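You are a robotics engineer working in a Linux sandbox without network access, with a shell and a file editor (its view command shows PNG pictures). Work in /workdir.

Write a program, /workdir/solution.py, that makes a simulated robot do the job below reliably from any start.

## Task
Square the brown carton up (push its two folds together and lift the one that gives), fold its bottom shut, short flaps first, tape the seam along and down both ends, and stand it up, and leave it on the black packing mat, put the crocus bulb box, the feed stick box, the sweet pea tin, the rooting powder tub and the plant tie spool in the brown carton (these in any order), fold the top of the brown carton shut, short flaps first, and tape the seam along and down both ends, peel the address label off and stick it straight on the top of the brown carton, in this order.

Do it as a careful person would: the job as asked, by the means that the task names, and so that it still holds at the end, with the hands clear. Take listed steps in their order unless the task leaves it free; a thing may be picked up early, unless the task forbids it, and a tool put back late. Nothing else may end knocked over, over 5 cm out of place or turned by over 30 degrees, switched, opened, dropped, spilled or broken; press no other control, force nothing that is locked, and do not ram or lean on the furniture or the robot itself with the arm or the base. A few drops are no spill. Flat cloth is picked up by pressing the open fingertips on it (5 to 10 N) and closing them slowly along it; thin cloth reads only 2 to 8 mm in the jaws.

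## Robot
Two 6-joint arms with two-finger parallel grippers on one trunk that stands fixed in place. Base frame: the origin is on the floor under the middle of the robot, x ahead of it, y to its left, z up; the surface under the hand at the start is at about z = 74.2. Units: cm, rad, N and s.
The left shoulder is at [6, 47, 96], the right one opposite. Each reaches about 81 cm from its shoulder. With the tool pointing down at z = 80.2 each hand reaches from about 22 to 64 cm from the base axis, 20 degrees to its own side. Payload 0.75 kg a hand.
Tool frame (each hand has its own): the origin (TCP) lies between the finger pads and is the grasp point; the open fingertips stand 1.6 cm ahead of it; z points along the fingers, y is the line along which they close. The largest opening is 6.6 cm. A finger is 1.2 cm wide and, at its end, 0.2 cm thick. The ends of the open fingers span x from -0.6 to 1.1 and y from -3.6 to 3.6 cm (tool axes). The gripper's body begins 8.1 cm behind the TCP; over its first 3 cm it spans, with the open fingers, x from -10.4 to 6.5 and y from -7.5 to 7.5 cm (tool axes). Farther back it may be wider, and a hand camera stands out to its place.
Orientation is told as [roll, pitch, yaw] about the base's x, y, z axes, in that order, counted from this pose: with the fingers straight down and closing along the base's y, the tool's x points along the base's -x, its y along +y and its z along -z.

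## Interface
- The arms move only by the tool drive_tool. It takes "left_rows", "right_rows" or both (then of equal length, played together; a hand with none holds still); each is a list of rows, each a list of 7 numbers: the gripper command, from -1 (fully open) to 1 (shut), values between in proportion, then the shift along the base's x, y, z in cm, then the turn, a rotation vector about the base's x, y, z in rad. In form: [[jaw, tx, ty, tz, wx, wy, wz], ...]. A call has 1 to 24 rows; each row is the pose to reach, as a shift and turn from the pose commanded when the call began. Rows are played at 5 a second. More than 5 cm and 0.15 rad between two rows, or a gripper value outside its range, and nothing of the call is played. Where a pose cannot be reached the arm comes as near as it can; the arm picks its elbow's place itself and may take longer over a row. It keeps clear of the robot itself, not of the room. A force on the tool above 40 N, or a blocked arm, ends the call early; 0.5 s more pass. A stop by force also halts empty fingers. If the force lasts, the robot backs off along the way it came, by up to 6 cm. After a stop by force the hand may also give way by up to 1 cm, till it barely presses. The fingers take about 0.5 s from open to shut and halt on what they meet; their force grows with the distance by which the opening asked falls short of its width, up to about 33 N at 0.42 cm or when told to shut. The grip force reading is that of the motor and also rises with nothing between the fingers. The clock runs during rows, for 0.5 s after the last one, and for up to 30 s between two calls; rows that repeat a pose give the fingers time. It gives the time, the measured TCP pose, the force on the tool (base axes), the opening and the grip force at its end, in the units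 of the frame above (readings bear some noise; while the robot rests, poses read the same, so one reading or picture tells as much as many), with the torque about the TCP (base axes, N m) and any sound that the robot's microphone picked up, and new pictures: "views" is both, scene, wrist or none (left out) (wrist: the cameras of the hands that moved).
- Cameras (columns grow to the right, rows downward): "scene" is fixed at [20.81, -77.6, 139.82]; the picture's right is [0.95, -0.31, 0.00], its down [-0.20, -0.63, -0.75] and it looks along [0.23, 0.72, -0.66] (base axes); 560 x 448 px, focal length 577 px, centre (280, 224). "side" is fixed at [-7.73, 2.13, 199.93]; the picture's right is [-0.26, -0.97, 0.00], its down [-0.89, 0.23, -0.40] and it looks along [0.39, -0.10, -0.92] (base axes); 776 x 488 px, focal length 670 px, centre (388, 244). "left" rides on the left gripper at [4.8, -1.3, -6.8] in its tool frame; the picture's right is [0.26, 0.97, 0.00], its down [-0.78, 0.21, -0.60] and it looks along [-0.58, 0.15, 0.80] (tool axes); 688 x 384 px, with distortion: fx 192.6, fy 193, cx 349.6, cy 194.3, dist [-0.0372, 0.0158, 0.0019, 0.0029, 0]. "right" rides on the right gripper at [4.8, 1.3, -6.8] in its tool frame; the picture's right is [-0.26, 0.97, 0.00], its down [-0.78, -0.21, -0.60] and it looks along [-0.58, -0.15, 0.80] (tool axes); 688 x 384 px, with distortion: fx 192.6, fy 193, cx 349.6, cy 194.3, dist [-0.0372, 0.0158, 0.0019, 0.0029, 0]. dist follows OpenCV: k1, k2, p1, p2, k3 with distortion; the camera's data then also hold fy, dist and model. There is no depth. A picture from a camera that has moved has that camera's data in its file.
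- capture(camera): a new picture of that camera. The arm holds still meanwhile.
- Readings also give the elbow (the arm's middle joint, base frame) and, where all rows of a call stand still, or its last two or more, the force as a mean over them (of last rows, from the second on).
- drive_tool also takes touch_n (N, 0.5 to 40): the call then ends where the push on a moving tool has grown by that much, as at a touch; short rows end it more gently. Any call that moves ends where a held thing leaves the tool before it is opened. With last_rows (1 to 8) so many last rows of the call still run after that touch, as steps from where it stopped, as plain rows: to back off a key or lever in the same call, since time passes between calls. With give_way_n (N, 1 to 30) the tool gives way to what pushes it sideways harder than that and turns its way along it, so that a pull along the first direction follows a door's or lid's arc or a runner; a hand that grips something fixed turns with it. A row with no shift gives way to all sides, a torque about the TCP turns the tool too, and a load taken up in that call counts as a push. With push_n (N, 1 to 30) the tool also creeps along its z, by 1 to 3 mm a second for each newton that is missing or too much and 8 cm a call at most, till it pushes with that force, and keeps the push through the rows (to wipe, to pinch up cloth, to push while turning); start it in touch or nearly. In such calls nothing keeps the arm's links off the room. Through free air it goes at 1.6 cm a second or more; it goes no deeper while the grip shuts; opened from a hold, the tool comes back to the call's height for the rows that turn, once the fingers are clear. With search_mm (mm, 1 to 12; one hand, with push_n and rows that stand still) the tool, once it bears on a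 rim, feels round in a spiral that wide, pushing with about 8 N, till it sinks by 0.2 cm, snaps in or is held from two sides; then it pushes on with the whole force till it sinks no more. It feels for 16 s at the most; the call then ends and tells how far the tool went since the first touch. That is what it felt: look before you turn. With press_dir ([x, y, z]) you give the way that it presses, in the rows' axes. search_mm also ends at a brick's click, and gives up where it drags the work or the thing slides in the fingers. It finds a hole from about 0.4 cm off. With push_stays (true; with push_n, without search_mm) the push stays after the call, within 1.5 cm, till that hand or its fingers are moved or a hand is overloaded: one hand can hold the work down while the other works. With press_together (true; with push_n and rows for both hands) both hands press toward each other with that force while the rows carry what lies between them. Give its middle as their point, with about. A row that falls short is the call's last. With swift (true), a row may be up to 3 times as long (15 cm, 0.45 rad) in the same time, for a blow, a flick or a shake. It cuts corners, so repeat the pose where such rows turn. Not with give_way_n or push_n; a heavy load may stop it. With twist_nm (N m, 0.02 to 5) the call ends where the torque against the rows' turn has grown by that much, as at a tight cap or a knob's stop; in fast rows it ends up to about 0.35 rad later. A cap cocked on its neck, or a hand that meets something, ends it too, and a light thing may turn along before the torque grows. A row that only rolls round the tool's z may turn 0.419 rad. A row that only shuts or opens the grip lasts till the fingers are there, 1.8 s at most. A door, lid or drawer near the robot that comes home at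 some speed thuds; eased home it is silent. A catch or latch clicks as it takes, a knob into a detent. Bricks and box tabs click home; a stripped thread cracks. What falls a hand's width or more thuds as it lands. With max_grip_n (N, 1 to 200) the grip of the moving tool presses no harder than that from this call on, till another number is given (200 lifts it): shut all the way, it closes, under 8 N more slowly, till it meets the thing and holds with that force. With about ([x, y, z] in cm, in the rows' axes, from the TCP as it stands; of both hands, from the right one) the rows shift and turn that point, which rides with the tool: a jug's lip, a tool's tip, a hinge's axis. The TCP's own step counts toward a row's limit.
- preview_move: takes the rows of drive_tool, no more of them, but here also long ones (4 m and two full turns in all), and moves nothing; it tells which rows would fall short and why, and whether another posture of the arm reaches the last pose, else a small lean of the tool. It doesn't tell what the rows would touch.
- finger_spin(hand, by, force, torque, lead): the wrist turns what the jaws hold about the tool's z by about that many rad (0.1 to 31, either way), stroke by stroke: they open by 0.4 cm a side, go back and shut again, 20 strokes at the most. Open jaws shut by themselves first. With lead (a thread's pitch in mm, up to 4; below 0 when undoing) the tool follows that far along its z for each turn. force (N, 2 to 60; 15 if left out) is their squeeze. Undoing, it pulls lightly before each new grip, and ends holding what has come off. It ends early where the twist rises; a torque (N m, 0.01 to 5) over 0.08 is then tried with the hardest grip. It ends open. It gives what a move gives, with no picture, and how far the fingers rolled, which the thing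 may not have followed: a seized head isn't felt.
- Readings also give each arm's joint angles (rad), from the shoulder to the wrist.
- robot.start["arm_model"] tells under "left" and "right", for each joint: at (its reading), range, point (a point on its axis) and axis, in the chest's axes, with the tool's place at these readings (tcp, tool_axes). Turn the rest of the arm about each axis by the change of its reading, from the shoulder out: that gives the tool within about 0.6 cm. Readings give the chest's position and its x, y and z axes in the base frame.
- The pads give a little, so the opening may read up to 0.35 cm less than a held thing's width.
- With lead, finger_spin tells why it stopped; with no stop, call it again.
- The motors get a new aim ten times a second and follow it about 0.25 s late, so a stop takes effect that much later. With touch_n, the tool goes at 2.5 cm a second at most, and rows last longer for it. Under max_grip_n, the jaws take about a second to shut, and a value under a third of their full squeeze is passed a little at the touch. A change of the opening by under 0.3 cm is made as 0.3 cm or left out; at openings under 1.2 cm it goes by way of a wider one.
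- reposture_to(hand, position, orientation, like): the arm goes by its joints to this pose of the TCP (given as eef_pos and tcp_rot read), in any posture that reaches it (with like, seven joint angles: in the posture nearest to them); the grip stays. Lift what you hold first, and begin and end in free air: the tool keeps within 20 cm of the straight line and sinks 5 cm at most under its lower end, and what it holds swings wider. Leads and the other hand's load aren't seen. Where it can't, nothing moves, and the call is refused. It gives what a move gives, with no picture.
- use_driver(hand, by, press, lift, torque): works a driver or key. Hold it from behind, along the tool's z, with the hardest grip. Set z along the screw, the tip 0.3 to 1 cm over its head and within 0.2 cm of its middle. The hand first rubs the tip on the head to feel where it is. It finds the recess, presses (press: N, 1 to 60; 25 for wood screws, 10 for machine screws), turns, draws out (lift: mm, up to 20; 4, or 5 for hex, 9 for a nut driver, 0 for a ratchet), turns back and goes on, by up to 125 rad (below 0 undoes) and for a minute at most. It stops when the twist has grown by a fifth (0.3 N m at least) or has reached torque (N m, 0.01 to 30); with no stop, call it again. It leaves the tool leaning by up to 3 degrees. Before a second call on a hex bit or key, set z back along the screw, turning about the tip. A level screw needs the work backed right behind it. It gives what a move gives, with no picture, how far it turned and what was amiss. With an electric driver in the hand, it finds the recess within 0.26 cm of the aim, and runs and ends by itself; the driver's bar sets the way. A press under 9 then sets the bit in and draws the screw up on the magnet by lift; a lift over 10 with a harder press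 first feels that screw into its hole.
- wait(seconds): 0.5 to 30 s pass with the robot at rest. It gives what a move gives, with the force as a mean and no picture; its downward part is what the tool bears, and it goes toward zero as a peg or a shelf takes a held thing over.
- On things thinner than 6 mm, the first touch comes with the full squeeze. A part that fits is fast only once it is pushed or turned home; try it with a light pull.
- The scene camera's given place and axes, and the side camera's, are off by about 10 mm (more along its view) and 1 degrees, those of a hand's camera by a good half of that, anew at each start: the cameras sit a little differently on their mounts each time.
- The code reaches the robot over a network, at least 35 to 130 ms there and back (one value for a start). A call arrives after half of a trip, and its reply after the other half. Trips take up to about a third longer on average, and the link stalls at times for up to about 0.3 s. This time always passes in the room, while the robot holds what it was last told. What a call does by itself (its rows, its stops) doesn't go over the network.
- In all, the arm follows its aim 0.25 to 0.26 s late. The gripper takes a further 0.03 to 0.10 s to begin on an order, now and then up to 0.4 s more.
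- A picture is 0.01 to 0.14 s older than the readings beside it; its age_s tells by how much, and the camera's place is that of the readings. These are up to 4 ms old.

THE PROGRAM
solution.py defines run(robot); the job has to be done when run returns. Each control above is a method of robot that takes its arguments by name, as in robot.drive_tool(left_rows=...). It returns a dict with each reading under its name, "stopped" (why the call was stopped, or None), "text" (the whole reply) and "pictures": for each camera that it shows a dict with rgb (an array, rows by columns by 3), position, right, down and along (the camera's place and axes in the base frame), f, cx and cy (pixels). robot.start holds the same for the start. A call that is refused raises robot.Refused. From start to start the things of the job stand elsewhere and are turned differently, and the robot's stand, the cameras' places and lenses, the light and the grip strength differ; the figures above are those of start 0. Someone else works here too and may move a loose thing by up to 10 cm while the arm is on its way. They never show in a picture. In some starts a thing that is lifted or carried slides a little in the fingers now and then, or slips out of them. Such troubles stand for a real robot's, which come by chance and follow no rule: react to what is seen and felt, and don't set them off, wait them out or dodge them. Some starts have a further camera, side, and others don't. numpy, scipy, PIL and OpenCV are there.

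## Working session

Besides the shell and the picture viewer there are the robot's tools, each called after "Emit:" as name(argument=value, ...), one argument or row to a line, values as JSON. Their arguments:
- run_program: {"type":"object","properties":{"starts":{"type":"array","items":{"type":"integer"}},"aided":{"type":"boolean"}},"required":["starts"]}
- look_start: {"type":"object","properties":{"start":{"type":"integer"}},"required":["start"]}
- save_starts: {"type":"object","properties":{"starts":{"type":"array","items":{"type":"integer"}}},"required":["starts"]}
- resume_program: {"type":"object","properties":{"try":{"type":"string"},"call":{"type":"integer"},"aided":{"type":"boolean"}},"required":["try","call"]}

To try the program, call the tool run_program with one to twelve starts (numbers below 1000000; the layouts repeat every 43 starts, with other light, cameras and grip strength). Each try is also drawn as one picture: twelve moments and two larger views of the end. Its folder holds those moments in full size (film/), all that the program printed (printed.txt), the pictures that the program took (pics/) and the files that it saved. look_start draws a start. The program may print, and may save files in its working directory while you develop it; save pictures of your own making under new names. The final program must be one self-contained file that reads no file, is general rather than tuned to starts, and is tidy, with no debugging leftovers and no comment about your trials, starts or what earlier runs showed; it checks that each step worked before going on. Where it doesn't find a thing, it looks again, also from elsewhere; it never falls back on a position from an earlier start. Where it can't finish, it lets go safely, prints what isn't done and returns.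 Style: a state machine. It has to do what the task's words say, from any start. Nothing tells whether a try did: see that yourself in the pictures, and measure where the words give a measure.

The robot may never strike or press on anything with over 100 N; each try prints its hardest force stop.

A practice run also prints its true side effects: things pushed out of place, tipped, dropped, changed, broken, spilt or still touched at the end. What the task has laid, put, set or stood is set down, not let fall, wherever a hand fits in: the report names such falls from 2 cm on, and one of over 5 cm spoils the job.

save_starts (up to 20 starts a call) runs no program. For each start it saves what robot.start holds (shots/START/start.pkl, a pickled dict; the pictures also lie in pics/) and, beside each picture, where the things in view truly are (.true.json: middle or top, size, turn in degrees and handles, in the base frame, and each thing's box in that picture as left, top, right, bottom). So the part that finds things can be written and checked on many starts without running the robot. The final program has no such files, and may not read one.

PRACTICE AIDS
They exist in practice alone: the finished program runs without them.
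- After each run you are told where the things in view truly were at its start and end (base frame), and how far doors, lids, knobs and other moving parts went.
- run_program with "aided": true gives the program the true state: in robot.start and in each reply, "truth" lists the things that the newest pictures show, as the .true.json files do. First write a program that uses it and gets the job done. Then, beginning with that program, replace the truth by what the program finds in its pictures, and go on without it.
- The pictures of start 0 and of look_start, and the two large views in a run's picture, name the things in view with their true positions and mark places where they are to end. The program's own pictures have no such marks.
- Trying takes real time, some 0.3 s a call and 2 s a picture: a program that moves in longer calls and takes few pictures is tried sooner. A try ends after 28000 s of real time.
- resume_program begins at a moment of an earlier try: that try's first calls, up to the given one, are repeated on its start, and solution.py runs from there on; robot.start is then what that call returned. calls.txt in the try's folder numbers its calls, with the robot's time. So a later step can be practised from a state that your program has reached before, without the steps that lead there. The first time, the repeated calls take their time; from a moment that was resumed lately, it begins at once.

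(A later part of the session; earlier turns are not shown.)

```bash
cd /workdir; cat src/70_job.py
```

```text
# ---------------------------------------------------------------------------- the job

SURVEY = [(34, 16, 100, 0, 0, 0), (25, 11, 106, -15, -20, 55), (24, 15, 94, -35, 15, 55), (33, 38, 98, -35, 25, 50),
          (30, 30, 104, 0, -15, 0), (32, 35, 108, 20, -25, -60), (34, 17, 93, 35, 20, -55), (28, 42, 102, 0, 0, -25)]
CLOSING_YAW = -45.0                     # of the seam, for which both hands reach all flaps
ROLLER, GUN_MIDDLE = vec(18.6, 3.36, -0.9), vec(8.6, -0.6, -0.9)       # of the gun in the hand, in tool axes
GUN_BALLS = np.array([[*ROLLER, 3.2], [15, 1, -.9, 3.5], [8.1, -2.3, -.9, 6.2], [-4.9, 0, -.9, 2.5], [-9, 0, -.9, 2]])


def gun_tool(yaw, tilt):
    """Tool axes that stand the gun on its roller over a seam at that yaw, the handle tilted to lead the way."""
    return frame(azimuth(yaw + 90), azimuth(yaw) * sin(tilt) - Z * cos(tilt))


def survey_goal(arm, x, y, z, roll, pitch, yaw):
    """A pose of the left hand, or its mirror image for the right one."""
    s = -SIGN[arm.side]
    return Goal(vec(x, s * (y + 3) - 3, z), about(Z, s * yaw) @ about(X, s * roll) @ about(Y, pitch) @ DOWN, point=ZERO)


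def furniture(mat):
    """What stands fixed round a mat that has its middle there."""
    return dict(table=Solid((60, 0, TABLE_Z - 10), (200, 300, 20.2)), stand=STAND, pole=Solid((-8, 0, 120), (10, 10, 90)),
                planter=Solid(mat + vec(18.5, 48, 50), (24, 24, 50), round=True),
                leaflet=Solid(mat + vec(36.5, 19, 10.5), (10, 43, 31), about(Y, 30)))


class Job:
    """The state machine. Each state is a method that returns the name of the next one."""

    def __init__(self, link):
        self.robot = Robot(link)
        self.eyes = Eyes(self.robot)
        self.left, self.right = self.robot.arms
        self.mat, self.gun, self.label, self.carton = packing_mat(), TapeGun(), address_label(), flat_carton()
        self.goods = goods()
        self.attempt = 0

    # ------------------------------------------------------------------------ looking

    def note(self, thing):
        self.robot.room[thing.name] = thing.solid()

    def viewpoint(self, arm, target, turn=0.0, distance=35.0):
        """A goal from which the hand's camera sees the target from that arm's side."""
        sight = -unit(azimuth(-SIGN[arm.side] * (105 + turn)) + Z)
        return Goal(target - distance * sight, frame(sight, -X) @ about(Y, 15), point=self.eyes.mounts[arm.side][0])

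    def look_at(self, target, turn=0.0, arms=None):
        arms = arms or self.robot.arms
        self.robot.travel({arm: self.viewpoint(arm, target, turn) for arm in arms})
        return self.eyes.look(*self.eyes.mounts)

    def search(self, thing, views):
        """Look for a thing all over the bench."""
        x, y = self.mat.pose[:2]
        taken = [self.robot.room[name] for name in ('carton', 'tape gun', 'feeder') if name != thing.name]
        return thing.find(views, (22, x + 24, y - 42, y + 60), taken)

    def locate(self, thing, arms=None):
        """Look at a thing, again and from elsewhere till it is seen."""
        for turn in (0, 25, -20):
            views = self.look_at(at_height(thing.centre, max(82, thing.base + thing.size[2] - 4)), turn, arms)
            if thing.track(views) or thing.track(views, spread=3) or self.search(thing, views):
                self.note(thing)
                return views
        raise Failed('the %s is not to be seen' % thing.name)

    def park(self, *arms):
        self.robot.travel({arm: survey_goal(arm, *SURVEY[-1]) for arm in arms})

    # ------------------------------------------------------------------------ states

    def survey(self):
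        """Look round, work out the true geometry of arms and cameras, and find all things."""
        robot, views = self.robot, []
        robot.room = dict(bench=Solid((60, 0, TABLE_Z), (200, 300, 20)), hanging=Solid((60, 36, 124), (30, 46, 52)),
                          back=Solid((80, 0, 85), (46, 90, 40)), pole=Solid((-8, 0, 120), (10, 10, 90)))
        for arm in robot.arms:
            robot.reposture(arm, arm.p + Z, DOWN, 1)
        for pose in SURVEY:
            robot.travel({arm: survey_goal(arm, *pose) for arm in robot.arms})
            views += self.eyes.look(*SIGN)
        views += self.eyes.look(*(name for name in self.eyes.mounts if name not in SIGN))
        if min(map(self.eyes.calibrate(views).get, SIGN)) < 200:
            raise Failed('the cameras do not agree')
        views = views[:4] + views[8:10] + views[12:14] + views[16:]
        if not (self.carton.find(views, (22, 62, -45, 20))
                and self.mat.track(views, (*self.carton.pose[:2], 0), 5, rounds=20)):
            raise Failed('the carton is not to be seen on its mat')
        x, y = self.mat.pose[:2]
        if not (self.gun.find(views, (22, 72, y - 42, y - 10)) and self.label.find(views, (x + 12, x + 34, y - 26, y - 4))):
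            raise Failed('the tape gun or the label is not to be seen')
        robot.room = furniture(vec(x, y, TABLE_Z))
        robot.room['feeder'] = Solid(self.label.centre + self.label.axes @ vec(1.9, 0, 0), (15.6, 13, 8), self.label.axes)
        self.note(self.carton)
        self.note(self.gun)
        for thing in self.goods:
            if not self.search(thing, views):
                raise Failed('the %s is not to be seen' % thing.name)
            self.note(thing)
        self.spot = vec(max(37.5, x - 3.5), np.clip(-10, y - 8, y + 8), 0)
        return 'square_up'

    def at_fold(self, arm, pose, lean=14, height=0.0, out=0.0):
        """A goal for the edges of the left fingertips, or the right hand's outer pad, at a fold of the flat carton."""
        side = azimuth(pose[2] - 90 * SIGN[arm.side])
        place = vec(*pose[:2], MAT_Z + height) + (18.55 + out) * side
        if arm is self.left:
            return Goal(place, leaning(side, lean, -side), 5.3, TIP + 0.6 * X)
        return Goal(place, leaning(side, 14, -azimuth(pose[2])), FULL_WIDTH, TIP - 3.3 * Y)

    def square_up(self):
        """Slide the flat carton to the middle of the mat, push its folds together and lift the right one."""
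        robot, left, right = self.robot, self.left, self.right
        self.locate(self.carton)
        start, (x, y, _) = self.carton.pose, self.mat.pose

        def room(pose, lean=14, out=0.0):
            return sum(min(robot.clearance(arm, self.at_fold(arm, pose, lean, -1, out), ['table', 'carton']), 0.5)
                       for arm in robot.arms)

        lean = max(range(-1, 30, 3), key=lambda lean: min(room(start, lean, 1.2), room(start, lean)) - abs(lean - 8) / 100)
        end = max((vec(max(39, x - 2.5) + dx, y + dy, 0) for dx in (0, 2, -2) for dy in (0, -1, 1, -2, 2)),
                  key=lambda pose: min(room(pose), room(pose, out=2)))
        robot.travel({arm: self.at_fold(arm, start, lean, 3.5, 0.9) for arm in robot.arms}, gap=1.2)
        for height in (1.4, 0.7):
            robot.move_both(lambda arm: [self.at_fold(arm, start, lean, height, 0.9)[:2]], step=1.2)
        robot.feel(robot.arms, -Z, 2.4)
        heights = {left: left.at[2] - MAT_Z - 0.1, right: right.at[2] - MAT_Z + (0.65, 0.45, 0.8)[self.attempt % 3]}

        def squeeze(arm, share, force, lift=0.0):
            pose = start + (end - start) * share
            place, tool = self.at_fold(arm, pose, lean + (14 - lean) * share, heights[arm])[:2]
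            inward = azimuth(pose[2] + 90 * SIGN[arm.side]) - SIGN[arm.side] * lift / 37 * Z
            return place + (vec(0, lift ** 2 / 74, lift) if arm is right else -0.04 * lift * Z), tool, force * inward

        robot.move(right, (at_height(right.wanted, MAT_Z + heights[right] + 0.5),), (at_height(right.wanted, MAT_Z + heights[right]),))
        robot.move_both(lambda arm: [squeeze(arm, 0, 0), squeeze(arm, 0, 4)], touching=True, step=0.4)
        dbg('touch %.2f' % norm(left.at - right.at))
        robot.move_both(lambda arm: [squeeze(arm, share, 4) for share in np.linspace(0, 1, 10)] + [squeeze(arm, 1, 8)],
                        touching=True)
        flat = norm(left.at - right.at)
        dbg('flat %.2f h %.2f' % (flat, right.at[2] - MAT_Z - heights[right] + 0.65))
        check(flat > 36.7, 'a finger slipped over a fold')
        for force in range(8, 27, 2):
            robot.move_both(lambda arm: [squeeze(arm, 1, force, 5.3)], touching=True, step=0.6)
            given = flat - norm(left.at - right.at)
            if given > 0.4:
                break
        dbg('f%d %.2f' % (force, given))
        check(0.4 < given < 2, 'the fold did not give')
        self.bend_over()
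        return 'stand_on_top'

    def bend_over(self):
        """Lead the lifted fold on and well past upright, so that the tube springs back to square."""
        robot, left, right = self.robot, self.left, self.right
        first = at_height(left.at, left.wanted[2] + 0.35)
        pinned = first - Y * np.clip(first[1] + 9, 0, 9)

        def pin(angle):
            share = (cos(22) - cos(angle)) / (cos(22) - cos(70))
            return first + (pinned - first + 0.25 * Z) * share, leaning(Y, 14 + 11 * share, -Y)

        def corner(angle, down=0.0):
            return at_height(pin(min(angle, 70))[0], MAT_Z + 0.35) + vec(0, -22 - 15 * cos(angle), 15 * sin(angle) - down)

        robot.move_both(lambda arm: [(*pin(angle), -force * Y) if arm is left else (corner(angle), None, force * Y)
                                     for angle, force in zip(range(25, 71, 3), [6, 4, 3] + [1.5] * 13)], touching=True)
        dbg('70')
        robot.play({left: left.line(*[(pinned + (0.25 + share * 0.4) * Z, leaning(Y, 25 + 13 * share, -Y)) for share in np.linspace(0, 1, 8)]),
                    right: right.line(*[(corner(70 + 22 * share, 0.3 * share), leaning(-Y, 14 - 8 * share, -X), ZERO)
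                                        for share in np.linspace(0, 1, 9)[1:]], (corner(92, 1.3),), step=2)})
        dbg('92')
        robot.move(left, (pinned + 2 * Y + 3 * Z, None, ZERO), (pinned + 12 * (Y + Z),))
        robot.move(right, *[(corner(*step),) for step in ((100, 1.3), (110, 1.1), (120, 0.9), (132, 0.8))], step=1, touching=True)
        dbg('132')
        robot.wait(6)
        robot.move(right, *[(corner(*step),) for step in ((120, 0.2), (110, 0), (100, -0.3))],
                   (corner(90, -3) - Y,), (corner(90, -8) - 12 * Y,), step=2)
        self.carton = Tube()
        self.carton.pose = vec(*(pinned - 11.2 * Y)[:2], 0, 90)
        self.note(self.carton)
        self.locate(self.carton)
        check(abs(self.carton.pose[3] - 90) < 15, 'the carton does not stay square')

    def stand_on_top(self):
        """Take the tube by a bottom flap and stand it on its top flaps."""
        robot, right, tube = self.robot, self.right, self.carton
        along, across = tube.axes.T[:2]
        grip, tool = tube.back_wall - 5.4 * along, frame(along, -across)
        robot.travel({self.left: survey_goal(self.left, *SURVEY[-1]),
                      right: Goal(grip - 10.5 * along + 2.2 * Z, tool, 6, ZERO)})
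        robot.move(right, (grip - 4 * along + 2 * Z,), (grip - 2 * along,), (grip,), step=2)
        robot.settle(right)
        robot.set_opening(right, 0, rows=2)
        dbg('gripped')
        self.carton = carton = Carton(UPTURNED_RIM, (*self.spot[:2], CLOSING_YAW, 90 - tube.pose[3], 0, 0, 0, 0))
        end = carton.at(-7.7 * sin(carton.pose[3]), -7.7, 0.35)
        robot.move(right, (grip + 7 * Z,), (at_height(grip, 102) + 2 * Y, about(across, 35) @ tool),
                   (at_height(end, 102), frame(-Z, -carton.e)), (end + 2 * Z,), step=2.5)
        robot.move(right, (end + 0.7 * Z,), step=1)
        robot.move(right, (end - 0.1 * Z,), step=0.5, touching=True)
        dbg('down')
        robot.set_opening(right, 3.3, rows=2)
        robot.shift(right, 11 * Z)
        self.note(carton)
        return 'fold_short_flaps'

    def fold_short_flaps(self):
        carton = self.carton
        self.locate(carton)
        for which in (0, 1):
            if carton.flaps[which] < 90:
                self.fold_short_flap(which)
                carton.flaps[which] = 45
                self.locate(carton)
                check(carton.flaps[which] > 40, 'a short flap still stands')
                carton.flaps[which] = 90
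        return 'seal'

    def fold_short_flap(self, which):
        """Press on the flap's edge with the sloping back of a finger, then pinch it against its wall."""
        robot, right, carton = self.robot, self.right, self.carton
        way, angle = (1, -1)[which], carton.flaps[which]
        out, hinge = way * azimuth(carton.pose[2] - carton.pose[3]), carton.at(11.15 * way)
        upright = frame(-Z, np.cross(out, Z) * way)

        def tool(lean):
            return about(np.cross(out, Z), lean) @ upright

        def on_edge(angle, force=0.0, up=0.0):
            edge = hinge + FLAP * (Z * cos(angle) - out * sin(angle))
            return edge + 2.5 * (out * cos(24) - Z * sin(24)) + up * Z, tool(42), -force * (Z + 0.2 * out)

        robot.travel({right: Goal(*on_edge(angle - 5, 0, 3)[:2], FULL_WIDTH, TIP - 3.5 * Y * np.sign(upright[:, 1] @ out))})
        robot.move(right, on_edge(angle, 0, 1))
        robot.move(right, on_edge(angle), on_edge(angle + 2, 3.5),
                   *[on_edge(step, np.interp(step, (20, 40), (7, 4.2))) for step in np.arange(angle + 12, 62, 8)],
                   *[(hinge - 5.4 * out + up * Z, tool(lean), -4.9 * Z) for up, lean in ((1.5, 29), (0.7, 10), (0.1, 0))],
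                   (hinge - 4.2 * out - 3 * Z, about(np.cross(Z, upright[:, 0]), 10) @ upright), step=1, touching=True)
        robot.set_opening(right, 2.1)
        dbg('pinched')
        robot.wait(3)
        robot.set_opening(right, 5.5)
        robot.shift(right, 12 * Z)

    def seal(self):
        """Fold the long flaps down, hold them, and tape the seam."""
        self.fold_long_flaps()
        self.locate(self.carton, [self.right])
        self.take_gun()
        self.tape_seam()
        self.put_gun_back()
        self.locate(self.carton)
        return 'done'

    def fold_long_flaps(self):
        """Push the flaps down in turn, the other hand steadying the carton; then the left one holds both."""
        robot, left, right, carton = self.robot, self.left, self.right, self.carton
        e, n = carton.e, carton.n
        tools = {left: leaning(0.64 * n - 0.77 * e, 50, -0.77 * n - 0.64 * e) @ about(Z, -20), right: leaning(-n, 24, -n)}
        first = {left: carton.flaps[2], right: carton.flaps[3]}

        def on_flap(arm, angle, force=0.0, up=0.0, back=0.0, lever=5.3):
            out, late = -SIGN[arm.side] * n, np.clip((angle - 40) / 45, 0, 1)
            face = out * cos(angle) + Z * sin(angle)
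            place = (carton.at(late * (1.2 if arm is right else -2.2), 0, 0.35 + up) + (7.7 + back) * out
                     + (lever - 0.8 * late) * (Z * cos(angle) - out * sin(angle)) + 0.5 * face)
            return place, tools[arm], -force * face

        def pushing(arm):
            return [on_flap(arm, angle, np.interp(angle, (40, 90), (2, 12)))
                    for angle in np.linspace(max(first[arm], 0), 90, 13)]

        robot.travel({arm: Goal(*on_flap(arm, first[arm] - 10, 0, 3, 3)[:2], opening)
                      for arm, opening in ((right, FULL_WIDTH), (left, 0))})
        levers = {left: 2.8, right: 5.3}
        robot.move_both(lambda arm: [on_flap(arm, first[arm] - 10, 0, 0, 1.5, levers[arm])])
        robot.move_both(lambda arm: [on_flap(arm, angle, 0, 0, 0, levers[arm])
                                     for angle in np.linspace(first[arm] - 10, max(first[arm], 0), 6)], touching=True)
        robot.move(right, *pushing(right), touching=True)
        dbg('right down')
        robot.move(left, on_flap(left, max(first[left], 0), 0, 0, 1, 4), *pushing(left), touching=True)
        dbg('down')
        robot.play({right: right.line((right.wanted + 2.5 * e,), step=1.5),
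                    left: left.line(*[on_flap(left, *step) for step in ((88, 8), (86, 4), (80, 0), (70, 0, 0.5),
                                                                        (60, 0, 1, 1), (50, 0, 2, 2))])}, free=[left])
        robot.move(left, (carton.at(-5, 2, 7), leaning(-e, 48, -Z)), opening=FULL_WIDTH)
        robot.move(left, (carton.at(-5, 1, 3), None, -2 * Z), (carton.at(-5, 0, 0.55), None, -16 * Z), step=1, touching=True)
        robot.move(right, (None, None, ZERO), (right.wanted + 5 * Z - 3 * n,))
        dbg('held')
        carton.pose[4:] = 90
        self.note(carton)

    # ------------------------------------------------------------------------ taping

    def rolling_up(self, shares):
        """Stops for the roller's lower end while the gun, which is too heavy to lift flat, rolls upright on it."""
        lying, upright = frame(-Z, self.gun.axes[:, 0]), gun_tool(CLOSING_YAW, 10)
        tools = [between((ZERO, lying), (ZERO, upright), share)[1] for share in shares]
        return [(at_height(self.gun.pose, TABLE_Z + 0.1 + 1.2 * norm(tool[:2, 2])), tool) for tool in tools]

    def at_handle(self, up=0.0, ahead=0.0):
        axes = self.gun.axes
        return at_height(self.gun.pose, 76 + up) + axes @ vec(ahead - 18.6, 3.36, 0), axes @ about(X, 10.5) @ frame(-Z, X)

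    def bend_right_wrist(self, bend):
        """Swing the wrist over to its other bend, at a place with free air all round."""
        place, tools = vec(36, -48, 95), {1: DOWN, -1: about(X, 20) @ frame(-Z, X)}
        if self.right.bend != bend:
            self.robot.travel({self.right: Goal(place, tools[-bend], self.right.opening, ZERO)})
            self.robot.reposture(self.right, place, tools[bend], bend)

    def take_gun(self):
        robot, right = self.robot, self.right
        self.bend_right_wrist(-1)
        robot.travel({right: Goal(*self.at_handle(13, 4), 4.3, ZERO)})
        check(self.gun.track(self.eyes.look('right', 'scene')), 'the tape gun is not to be seen')
        robot.move(right, self.at_handle(6))
        robot.move(right, self.at_handle(), step=1.2)
        robot.settle(right)
        robot.set_opening(right, 0, rows=2)
        dbg('gun')
        check(abs(right.width - 2.05) < 0.5, 'the tape gun is not in the hand')
        del robot.room[self.gun.name]
        right.point, right.load = ROLLER + 2.9 * Z, (0.002, GUN_MIDDLE)
        robot.move(right, *self.rolling_up(np.linspace(0.12, 1, 17)), touching=True)
        right.load, right.carried = (0.005, GUN_MIDDLE), GUN_BALLS
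        robot.move(right, (at_height(self.gun.pose, 80),))

    def put_gun_back(self):
        robot, right = self.robot, self.right
        stops = self.rolling_up(np.linspace(1, 0.125, 15))
        robot.travel({right: Goal(stops[0][0] + 6.7 * Z, stops[0][1], 0, ROLLER + 2.9 * Z)})
        robot.move(right, (stops[0][0] + 1.2 * Z,), step=1.5)
        right.load = (0.002, GUN_MIDDLE)
        robot.move(right, *stops, touching=True)
        right.empty_hand()
        right.point = ZERO
        robot.move(right, self.at_handle(), step=1, touching=True)
        robot.set_opening(right, 4.3, rows=2)
        self.note(self.gun)
        robot.move(right, self.at_handle(6), self.at_handle(13, 4))
        self.gun.track(self.eyes.look('right', 'scene'))
        self.bend_right_wrist(1)

    def tape_seam(self):
        """Roll the tape up one end wall, along the seam and down the other wall, where the blade cuts it."""
        robot, left, right, carton = self.robot, self.left, self.right, self.carton

        def roller(s, up, tilt, along=0.0, down=0.0):
            return carton.at(s, 0, up), gun_tool(carton.pose[2], tilt), along * carton.e - down * Z

        def roll(*steps, touching=True):
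            robot.move(right, *[roller(*step) for step in steps], step=1, touching=touching)
            gun_dbg(carton)

        robot.travel({right: Goal(*roller(15, -5.3, -10)[:2], 0, ROLLER)})
        robot.settle(right)
        gun_dbg(carton)
        roll((12.7, -5.3, -10), (12.6, -5.3, -10, -4))
        roll((12.6, 0.5, -10, -4))
        roll((11.8, 1.8, -10, -3, -1), (9.5, 1.8, -10, -1, 2), (8.5, 1.8, -10, 0, 8), (2.5, 1.8, -5, 0, 8))
        robot.move(left, (None, None, ZERO), (left.wanted + 3 * Z - carton.e,))
        side, hold = azimuth(carton.pose[2] + 125), carton.at(1, 4, 0.55)
        robot.travel({left: Goal(hold + 10 * (side + Z), leaning(side, 58, -Z), 0)})
        roll((-3.5, 1.8, 10, 0, 8), (-9.5, 1.8, 45, 0, 8))
        robot.move(left, (hold + 1.5 * Z,))
        robot.move(left, (hold, None, -16 * Z), touching=True)
        roll((-11.6, 1.7, 54, 0, 5), (-13.1, 1, 57, 0, 2), (-13.5, -0.3, 59), (-13.1, -1, 59))
        roll((-12.5, -1.3, 59, 4), (-12.5, -4.6, 59, 4))
        for up, tilt in ((-5, 54), (-5.4, 49), (-5.8, 44), (-6.2, 39)):
            roll((-12.5, up, tilt, 4))
        roll((-15.5, -6.4, 35), (-18, -6.4, 29), (-18, 5, 23), touching=False)
        robot.move(left, (None, None, ZERO), (hold + 6 * (Z + carton.n),))


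def run(robot):
    job, state = Job(robot), 'survey'
    while state != 'done':
        state = getattr(job, state)()
```

```bash
cd /workdir; cat src/10_geometry.py src/20_arms.py src/30_routes.py
```

```text
"""Set up a flat carton, tape its bottom, pack it, tape its top and label it, with two arms.

Units are cm, N and s. Angles are in degrees, except those of the joints and rotation vectors.
The file goes from geometry over arm control and vision to the state machine of the job.
"""
from collections import namedtuple

import cv2
import numpy as np
from scipy.spatial.transform import Rotation

# ---------------------------------------------------------------------------- geometry

X, Y, Z = np.eye(3)
ZERO = np.zeros(3)
DOWN = np.diag([-1.0, 1.0, -1.0])       # the tool's axes with the fingers straight down


class Failed(Exception):
    """A step did not work."""


class Unreachable(Failed):
    """An arm has no way to a pose."""


def check(condition, trouble):
    if not condition:
        raise Failed(trouble)


def vec(*values):
    return np.array(values, float)


def norm(v):
    return float(np.linalg.norm(v))


def unit(v):
    return np.asarray(v, float) / norm(v)


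def cos(angle):
    return np.cos(np.radians(angle))


def sin(angle):
    return np.sin(np.radians(angle))


def wrap(angle, period=360.0):
    return (angle + period / 2) % period - period / 2


def azimuth(angle):
    """The level direction at that angle from the x axis."""
    return vec(cos(angle), sin(angle), 0)


def heading(v):
    return float(np.degrees(np.arctan2(v[1], v[0])))


def at_height(point, z):
    return vec(point[0], point[1], z)


def rotation(rotvec):
    return cv2.Rodrigues(np.asarray(rotvec, float))[0]


def rotvec_of(matrix):
    return Rotation.from_matrix(matrix).as_rotvec()


def about(axis, angle):
    return rotation(unit(axis) * np.radians(angle))


def frame(z, x):
    """Axes whose z is given and whose x is as near to the given one as it can be."""
    z = unit(z)
    x = unit(x - z * (x @ z))
    return np.column_stack([x, np.cross(z, x), z])


def leaning(side, angle, camera):
    """Tool axes with the fingers down, the hand leaning to `side` and its camera toward `camera`."""
    return frame(-Z * cos(angle) - side * sin(angle), camera)


def between(a, b, share):
    """The pose that lies by that share on the way from pose a to pose b."""
    return a[0] + (b[0] - a[0]) * share, rotation(rotvec_of(b[1] @ a[1].T) * share) @ a[1]


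# ---------------------------------------------------------------------------- kinematics

SIGN = {'left': -1.0, 'right': 1.0}
UPPER_ARM, FOREARM, HAND = vec(5.955, 0, 30), 30.0, 19.98
JOINT_RANGE = np.array([[-3.054, 3.054], [-1.815, 1.222], [0.035, 3.107],
                        [-3.054, 3.054], [-1.833, 2.199], [-3.054, 3.054]])
TIP = vec(0, 0, 1.6)                    # between the fingertips, in tool axes
FULL_WIDTH = 6.6


class Linkage:
    """The geometry of one arm: its shoulder's place and axes, and by how much its joints read too low."""

    def __init__(self, side):
        self.sign = SIGN[side]
        self.shoulder, self.axes, self.offset = vec(6, -47 * self.sign, 96), np.eye(3), np.zeros(6)

    def chain(self, q):
        """The TCP, the tool's axes, and each joint's axis and place, at the joint readings q."""
        s, q = self.sign, q + self.offset
        base = self.axes @ rotation(Z * s * q[0])
        upper = base @ rotation(Y * q[1])
        fore = upper @ rotation(Y * q[2])
        twisted = fore @ rotation(Z * s * q[3])
        tool = twisted @ rotation(Y * q[4]) @ rotation(Z * s * q[5])
        elbow = self.shoulder + upper @ UPPER_ARM
        wrist = elbow + fore[:, 2] * FOREARM
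        axes = np.array([s * base[:, 2], base[:, 1], base[:, 1], s * fore[:, 2], twisted[:, 1], s * tool[:, 2]])
        places = np.array([self.shoulder, self.shoulder, elbow, wrist, wrist, wrist])
        return wrist + tool[:, 2] * HAND, tool, axes, places

    def forward(self, q):
        return self.chain(q)[:2]

    def jacobian(self, q, point=ZERO):
        """How a point of the tool shifts and how the tool turns with each joint."""
        p, tool, axes, places = self.chain(q)
        return np.vstack([np.cross(axes, p + tool @ point - places).T, axes.T])

    def inverse(self, p, tool, near=None, bend=1):
        """Joint readings for a pose: those nearest to `near`, else those with the wrist bent as told."""
        s, upper, knee = self.sign, norm(UPPER_ARM), np.arctan2(UPPER_ARM[0], UPPER_ARM[2])
        wrist = (p - tool[:, 2] * HAND - self.shoulder) @ self.axes
        opening = (wrist @ wrist - upper ** 2 - FOREARM ** 2) / (2 * upper * FOREARM)
        if abs(opening) > 1:
            return None
        elbow = np.arccos(opening)
        swing = np.arctan2(wrist[1], wrist[0])
        lift = (np.arctan2(np.hypot(wrist[0], wrist[1]), wrist[2])
                - np.arctan2(FOREARM * np.sin(elbow), upper + FOREARM * np.cos(elbow)))
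        m = (self.axes @ rotation(Z * swing) @ rotation(Y * (lift + elbow))).T @ tool
        first = vec(s * swing, lift - knee, elbow + knee, s * np.arctan2(m[1, 2], m[0, 2]),
                    np.arccos(np.clip(m[2, 2], -1, 1)), s * np.arctan2(m[2, 1], -m[2, 0]))
        second = first * [1, 1, 1, 1, -1, 1] + [0, 0, 0, np.pi, 0, np.pi]
        both = [wrap(q - self.offset, 2 * np.pi) for q in (first, second)]
        if near is None:
            return both[0 if bend > 0 else 1]
        return min((near + wrap(q - near, 2 * np.pi) for q in both), key=lambda q: np.abs(q - near).sum())

    def posture(self, p, tool, bend):
        """Joint readings for a pose that keep away from limits and from a stretched elbow or wrist."""
        q = self.inverse(p, tool, bend=bend)
        return q if margin(q) > 0.05 and q[2] > 0.55 and q[4] * bend > 0.2 else None


def margin(q):
    """How far the joints are from the ends of their ranges."""
    return -1.0 if q is None else min((q - JOINT_RANGE[:, 0]).min(), (JOINT_RANGE[:, 1] - q).min())


# ---------------------------------------------------------------------------- arm control

STIFFNESS = vec(86, 265, 227, 70, 75, 15)                   # of the joints, N m / rad
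FRICTION = {'left': vec(.0051, .0098, .0083, .0025, .0022, .006),       # by which they trail, rad
            'right': vec(.0062, .0062, .0098, .0025, .0022, .003)}
SAG = {'left': vec(.007, .002, .009, .001), 'right': vec(.0005, -.0005, .006, .0027)}
SOFTNESS = vec(1, 1, 1, 3.3, 3, 3)
ROW_SHIFT, ROW_TURN, ROWS = 4.9, 0.147, 24

Goal = namedtuple('Goal', 'place tool opening point', defaults=(FULL_WIDTH, TIP))


class Arm:
    """One arm: where it truly is, where it should be, and the command that brings it there.

    The arm is built a little differently from what the robot is told, sags, and trails by friction.
    All poses here are true ones; only `aim`, the pose last commanded, is in the robot's own terms.
    """

    def __init__(self, side, reply):
        self.side = side
        self.told, self.true = Linkage(side), Linkage(side)
        self.bias = np.zeros(6)         # what is left of the trailing, learned in free air
        self.drift = np.zeros(6)        # the way each joint last went, -1 to 1
        self.point = TIP                # of the tool: places and forces are told for it
        self.empty_hand()
        self.read(reply)
        self.opening = self.width
        self.restart()

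    def empty_hand(self):
        self.load, self.carried = (0.0, ZERO), np.zeros((0, 4))

    def read(self, reply):
        def reading(name):
            return np.array(reply[self.side + '_' + name], float)
        tool = Rotation.from_euler('xyz', reading('tcp_rot')).as_matrix() @ DOWN
        coarse = np.delete(reading('joint angles'), 2)
        fine = self.told.inverse(reading('eef_pos'), tool, coarse)
        self.q = fine if fine is not None and norm(fine - coarse) < 0.05 else coarse
        self.p, self.tool = self.true.forward(self.q)
        self.width, self.grip = float(reading('gripper_width')), float(reading('gripper_force'))
        self.push = norm(reading('contact_force'))

    def restart(self, aim=None):
        """Go on from where the arm stands, under a command that may be only roughly known."""
        self.aim, self.unsure = aim or self.told.forward(self.q), aim is None
        self.goal, self.goal_q, self.force = (self.p, self.tool), self.q.copy(), ZERO
        self.drift = np.zeros(6)

    def correct(self, change):
        """Take in a change of the joints' offsets and of the shoulder's place and axes."""
        true = self.true
        true.offset, true.shoulder = true.offset + change[:6], true.shoulder + change[6:9]
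        true.axes = rotation(change[9:]) @ true.axes
        (self.p, self.tool), self.goal = true.forward(self.q), true.forward(self.goal_q)

    def learn(self):
        """Put down to the model whatever the arm, resting in free air, is off its goal."""
        error = self.q - self.goal_q
        if self.unsure:
            self.aim = self.told.forward(self.told.inverse(*self.aim, self.q) + error)
        else:
            self.bias = self.bias + error
        self.goal_q, self.unsure = self.q.copy(), False

    @property
    def bend(self):
        return np.sign(self.goal_q[4])

    @property
    def at(self):
        return self.p + self.tool @ self.point

    @property
    def wanted(self):
        return self.goal[0] + self.goal[1] @ self.point

    def posture(self, p, tool, bend=None):
        q = self.true.posture(p, tool, bend or self.bend)
        if q is None:
            raise Unreachable('the %s arm cannot reach %s' % (self.side, p.round()))
        return q

    def sag(self, q):
        p, tool, axes, places = self.true.chain(q)
        masses = np.array([places[2], places[3], places[3] + 10 * tool[:, 2],
                           places[3] + 10 * tool[:, 0], p + tool @ self.load[1]])
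        levers = (np.cross(masses[:, None] - places, -Z) * axes).sum(2) / 30
        levers[0, 2:] = levers[1, 3:] = 0
        return SOFTNESS * (np.r_[SAG[self.side], self.load[0]] @ levers)

    def line(self, *stops, step=3.0, opening=None):
        """Rows (opening, TCP, axes, force) that lead the tool's point straight through the stops.

        A stop is (place, axes, force); what is None or left out stays as it was.
        """
        opening = self.opening if opening is None else opening
        old, point, rows = (self.wanted, self.goal[1], self.force), self.point, []
        for stop in stops:
            new = [was if now is None else now for was, now in zip(old, (*stop, None, None))]
            turn = norm(rotvec_of(new[1] @ old[1].T))
            count = int(max((norm(new[0] - old[0]) + turn * norm(point)) / step, turn / 0.1,
                            norm(new[2] - old[2]) / 4) - 1e-6) + 1
            for share in np.arange(1, count + 1) / count:
                place, tool = between(old, new, share)
                rows.append((opening, place - tool @ point, tool, old[2] + (new[2] - old[2]) * share))
            old = new
        return rows

    def commands(self, rows):
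        """For each row the pose to command, and the arm's state after it."""
        q, drift, bias, result = self.goal_q, self.drift, self.bias, []
        for opening, p, tool, force in rows:
            last, q = q, self.true.inverse(p, tool, q)
            if margin(q) < 0:
                raise Unreachable('the %s arm cannot reach %s' % (self.side, p.round()))
            drift = np.clip(drift + (q - last) / 0.0015, -1, 1)
            bias = bias * np.exp(-norm(q - last) / 1.2)
            press = self.true.jacobian(q, self.point)[:3].T @ force / 100 / STIFFNESS
            aim = self.told.forward(q - bias - self.sag(q) + FRICTION[self.side] * drift + press)
            result.append(dict(aim=aim, opening=opening, goal=(p, tool), goal_q=q, drift=drift, bias=bias,
                               force=force))
        return result


class Robot:
    """The two arms, moved in true coordinates."""

    def __init__(self, link):
        self.link = link
        self.left, self.right = self.arms = [Arm(side, link.start) for side in SIGN]
        self.room = {}                  # obstacles by name
        self.sounds = ''

    def other(self, arm):
        return self.left if arm is self.right else self.right

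    def call(self, control, **arguments):
        reply = getattr(self.link, control)(**arguments)
        if 'left_eef_pos' in reply:
            for arm in self.arms:
                arm.read(reply)
        self.sounds += str(reply.get('heard') or '')
        return reply

    def play(self, paths, free=()):
        """Play rows on one or both arms. `free` names those that end in free air. False if stopped."""
        length = max(map(len, paths.values()))
        plans = [arm.commands(rows + rows[-1:] * (length - len(rows))) for arm, rows in paths.items()]
        steps, last = [], [arm.aim for arm in paths]
        for states in zip(*plans):
            count = 1 + int(max(max(norm(state['aim'][0] - was[0]) / ROW_SHIFT,
                                    norm(rotvec_of(state['aim'][1] @ was[1].T)) / ROW_TURN)
                                for state, was in zip(states, last)))
            steps += [[dict(state, aim=between(was, state['aim'], k / count)) for state, was in zip(states, last)]
                      for k in range(1, count + 1)]
            last = [state['aim'] for state in states]
        for first in range(0, len(steps), ROWS):
            batch = dict(zip(paths, zip(*steps[first:first + ROWS])))
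            reply = self.call('drive_tool', **{arm.side + '_rows': [
                [self.jaw(state['opening']), *(state['aim'][0] - arm.aim[0]).tolist(),
                 *rotvec_of(state['aim'][1] @ arm.aim[1].T).tolist()] for state in states]
                for arm, states in batch.items()})
            for arm, states in batch.items():
                vars(arm).update(states[-1])
            if reply['stopped'] or any('out of reach' in key for key in reply):
                for arm in paths:
                    arm.restart()
                return False
        for arm in free:
            arm.learn()
        return True

    @staticmethod
    def jaw(opening):
        return float(np.clip(1 - 2 * opening / FULL_WIDTH, -1, 1))

    def move(self, arm, *stops, touching=False, **options):
        """Lead one hand through the stops; see Arm.line."""
        return self.play({arm: arm.line(*stops, **options)}, free=() if touching else [arm])

    def move_both(self, stops, touching=False, **options):
        """Lead both hands through their stops, which the function `stops` gives for an arm."""
        return self.play({arm: arm.line(*stops(arm), **options) for arm in self.arms},
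                         free=() if touching else self.arms)

    def shift(self, arm, way, **options):
        return self.move(arm, (arm.wanted + way, None, ZERO), **options)

    def settle(self, *arms, within=0.12, times=2):
        """Correct what the arms, in free air, are still off their goals."""
        for _ in range(times):
            off = [arm for arm in arms if norm(arm.at - arm.wanted) > within]
            if off:
                self.play({arm: [(arm.opening, *arm.goal, arm.force)] for arm in off}, free=off)

    def feel(self, arms, way, reach):
        """Lead the hands on in small steps till each, having begun to move, is held back."""
        going = set()
        for _ in range(int(reach / 0.2)):
            before = {arm: arm.at for arm in arms}
            self.play({arm: arm.line((arm.wanted + 0.2 * way,)) for arm in arms})
            progress = {arm: (arm.at - before[arm]) @ way for arm in arms}
            arms = [arm for arm in arms
                    if progress[arm] > 0.07 or (arm.wanted - arm.at) @ way < (0.2 if arm in going else 0.6)]
            going.update(arm for arm in arms if progress[arm] > 0.12)
            if not arms:
                return
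        raise Failed('a hand feels nothing where it should')

    def set_opening(self, arm, opening, rows=1):
        arm.opening = opening
        self.call('drive_tool', **{arm.side + '_rows': [[self.jaw(opening), 0, 0, 0, 0, 0, 0]] * rows})

    def wait(self, seconds):
        self.call('wait', seconds=seconds)

    def reposture(self, arm, p, tool, bend):
        """Swing the arm by its joints to a pose, with the wrist bent the given way."""
        q = arm.posture(p, tool, bend)
        aim = arm.told.forward(q - arm.sag(q))
        self.call('reposture_to', hand=arm.side, position=aim[0].tolist(), like=np.insert(q, 2, 0).tolist(),
                  orientation=Rotation.from_matrix(aim[1] @ DOWN).as_euler('xyz').tolist())
        arm.restart(aim)
        arm.bias = arm.q - q

    def planner(self, arm, opening, other_q=None, skip=(), bulk=None):
        other = self.other(arm)
        other_q = other.goal_q if other_q is None else other_q
        return Planner(arm.true, np.vstack([hand_balls(opening), arm.carried if bulk is None else bulk]),
                       [solid for name, solid in self.room.items() if name not in skip],
                       arm_balls(other.true, other_q, np.vstack([hand_balls(other.width), other.carried])))

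    def clearance(self, arm, goal, skip=()):
        """How far the arm would be from all obstacles at a goal; far below zero if that is out of reach."""
        q = arm.true.posture(goal.place - goal.tool @ goal.point, goal.tool, arm.bend)
        return -99.0 if q is None else self.planner(arm, goal.opening, skip=skip).clearance([q])[0, :-1].min()

    def travel(self, goals, skip=(), speed=1.0, gap=2.0):
        """Bring hands to {arm: Goal} round all obstacles, together where that is safe."""
        paths, balls, ends = {}, [], {}
        for arm, (place, tool, opening, point) in goals.items():
            ends[arm], arm.point = arm.posture(place - tool @ point, tool), point
            planner = self.planner(arm, max(arm.width, opening), ends.get(self.other(arm)), skip)
            way = timed(arm.true, planner.route(arm.goal_q, ends[arm], gap), speed)
            paths[arm] = [(opening, *arm.true.forward(q), ZERO) for q in way]
            balls.append([arm_balls(arm.true, q, planner.hand) for q in way])
        together = False
        if len(balls) == 2:
            gaps = [ball_gap(*(b[min(k, len(b) - 1)] for b in balls)) for k in range(max(map(len, balls)))]
            together = min(gaps) > min(4, gaps[0] - 0.2, gaps[-1] - 0.2)
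        for part in [paths] if together else [{arm: rows} for arm, rows in paths.items()]:
            if not self.play(part, free=part):
                raise Failed('an arm was stopped on its way')


# ---------------------------------------------------------------------------- routes

BODY_BALLS = np.array([[x, y, -9.8, 1.8] for x in (-2, 2) for y in (-5.9, -3, 0, 3, 5.9)]
                      + [[-5.3, 0, -11.5, 2.6], [-8, 1, -11, 2.6], [-8, -1, -11, 2.6], [4.6, 0, -8.6, 2.1],
                         [0, 0, -13, 3.2], [0, 0, -16.5, 3.2], [0, 0, -20, 3.6]])
CUBE = np.array([[x, y, z] for x in (-.5, .5) for y in (-.5, .5) for z in (-.5, .5)])
FINGER_BALLS = np.array([[0, .2, 1, .7], [-.1, .55, -.8, 1.1], [-.3, 1, -3.2, 1.7], [-.5, 1.4, -6.2, 2.2]])


class Solid:
    """A box or cylinder to keep clear of."""

    def __init__(self, centre, size, axes=np.eye(3), round=False):
        self.centre, self.half, self.axes, self.round = vec(*centre), vec(*size) / 2, axes, round

    def corners(self, spare=0.0):
        return self.centre + (2 * CUBE * (self.half + spare)) @ self.axes.T

    def distance(self, points):
        p = np.abs((points - self.centre) @ self.axes)
        d = p - self.half
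        if self.round:
            d = np.stack([np.hypot(p[..., 0], p[..., 1]) - self.half[0], d[..., 2]], -1)
        return np.linalg.norm(np.maximum(d, 0), axis=-1) + np.minimum(d.max(-1), 0)


class Solids(list):
    def distance(self, points):
        return np.min([solid.distance(points) for solid in self], 0)


def hand_balls(opening):
    """Balls (x, y, z, radius) that cover the hand, in tool axes."""
    finger = FINGER_BALLS + [0, opening / 2, 0, 0]
    return np.vstack([finger, finger * [1, -1, 1, 1], BODY_BALLS])


def arm_balls(linkage, q, hand):
    """Balls that cover the hand and the arm at joint angles q."""
    p, tool, _, (shoulder, _, elbow, wrist, _, _) = linkage.chain(q)
    shares = np.linspace(0, 1, 7)[1:, None]
    links = np.vstack([wrist + (elbow - wrist) * shares, elbow + (shoulder - elbow) * shares[:4]])
    return np.vstack([np.c_[p + hand[:, :3] @ tool.T, hand[:, 3]], np.c_[links, np.full(len(links), 3.6)]])


def ball_gap(a, b):
    """The least distance between the balls a, or each set of them, and the balls b."""
    return (np.linalg.norm(a[..., None, :3] - b[:, :3], axis=-1) - a[..., 3:] - b[:, 3]).min((-2, -1))


class Planner:
    """Finds a way for one arm between solids and past the other arm."""

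    def __init__(self, linkage, hand, solids, other_arm):
        self.linkage, self.hand, self.solids, self.other_arm = linkage, hand, solids, other_arm
        self.need = 0.0

    def clearance(self, way):
        """For each posture, its distance from each solid and, last, from the other arm."""
        balls = np.array([arm_balls(self.linkage, q, self.hand) for q in way])
        gaps = [(solid.distance(balls[..., :3]) - balls[..., 3]).min(1) for solid in self.solids]
        return np.array(gaps + [ball_gap(balls, self.other_arm) - 1.0]).T

    def is_clear(self, way):
        return way is not None and (self.clearance(way) > self.need).all()

    def straight(self, start, end):
        a, b, way = self.linkage.forward(start), self.linkage.forward(end), [start]
        count = int(max(norm(b[0] - a[0]) / 2, norm(rotvec_of(b[1] @ a[1].T)) / 0.08)) + 1
        for share in np.arange(1, count + 1) / count:
            q = self.linkage.inverse(*between(a, b, share), way[-1])
            if margin(q) < 0.04 or q[4] * np.sign(start[4]) < 0.2 or np.abs(q - way[-1]).max() > 0.25:
                return None
            way.append(q)
        return np.array(way) if np.abs(way[-1] - end).max() < 0.01 else None

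    def leg(self, start, end):
        """A clear way that is straight for the hand or else for the joints, or None."""
        way = self.straight(start, end)
        if self.is_clear(way):
            return way
        way = np.linspace(start, end, int(np.abs((end - start) * [1, 1, 1, .5, .6, .4]).max() / 0.05) + 2)
        return way if self.is_clear(way) else None

    def route(self, start, end, gap):
        """Postures from start to end; where no single leg does, two trees are grown toward each other."""
        self.need = np.minimum(gap, self.clearance([start, end]).min(0) - 0.15)
        way = self.leg(start, end)
        if way is not None:
            return way
        rng, trees, found = np.random.default_rng(0), [[start[None]], [end[None]]], []
        for attempt in range(800):
            tree, other = trees[attempt % 2], trees[1 - attempt % 2]
            stem = tree[rng.integers(len(tree))]
            share = rng.uniform(0, 0.6) * (rng.random() < 0.7)
            p, tool = self.linkage.forward(stem[-1] + share * (other[0][0] - stem[-1]))
            q = self.linkage.posture(p + (rng.normal(size=3) + 0.8 * Z) * rng.uniform(2, 9),
                                     rotation(rng.normal(size=3) * 0.15) @ tool, np.sign(start[4]))
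            twig = self.leg(stem[-1], q) if q is not None and self.is_clear([q]) else None
            if twig is None:
                continue
            tree.append(np.vstack([stem, twig[1:]]))
            for far in (other[0], min(other, key=lambda branch: norm(branch[-1] - q))):
                bridge = self.leg(q, far[-1])
                if bridge is not None:
                    way = np.vstack([tree[-1], bridge[1:], far[-2::-1]])
                    found.append(way[::-1] if attempt % 2 else way)
                    break
            if len(found) >= 4:
                break
        if not found:
            raise Unreachable('an arm finds no way')
        way = min(found, key=len)
        for _ in range(12):
            i, j = sorted(rng.integers(len(way), size=2))
            cut = self.leg(way[i], way[j]) if j > i + 3 else None
            if cut is not None and len(cut) <= j - i:
                way = np.vstack([way[:i], cut, way[j + 1:]])
        return way


def timed(linkage, way, speed):
    """Space the postures of a way one row apart, with a gentle start and end."""
    poses = [linkage.forward(q) for q in way]
    times = np.r_[0, np.cumsum([max(norm(b[0] - a[0]) / 4.0, norm(rotvec_of(b[1] @ a[1].T)) / 0.125,
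                                    np.abs(change).max() / 0.16) / speed
                                for a, b, change in zip(poses, poses[1:], np.diff(way, axis=0))])]
    pace = np.r_[0.5, np.ones(int(times[-1])), 0.6, 0.25]
    return [vec(*(np.interp(t, times, way[:, joint]) for joint in range(6)))
            for t in np.cumsum(pace) / pace.sum() * times[-1]]
```

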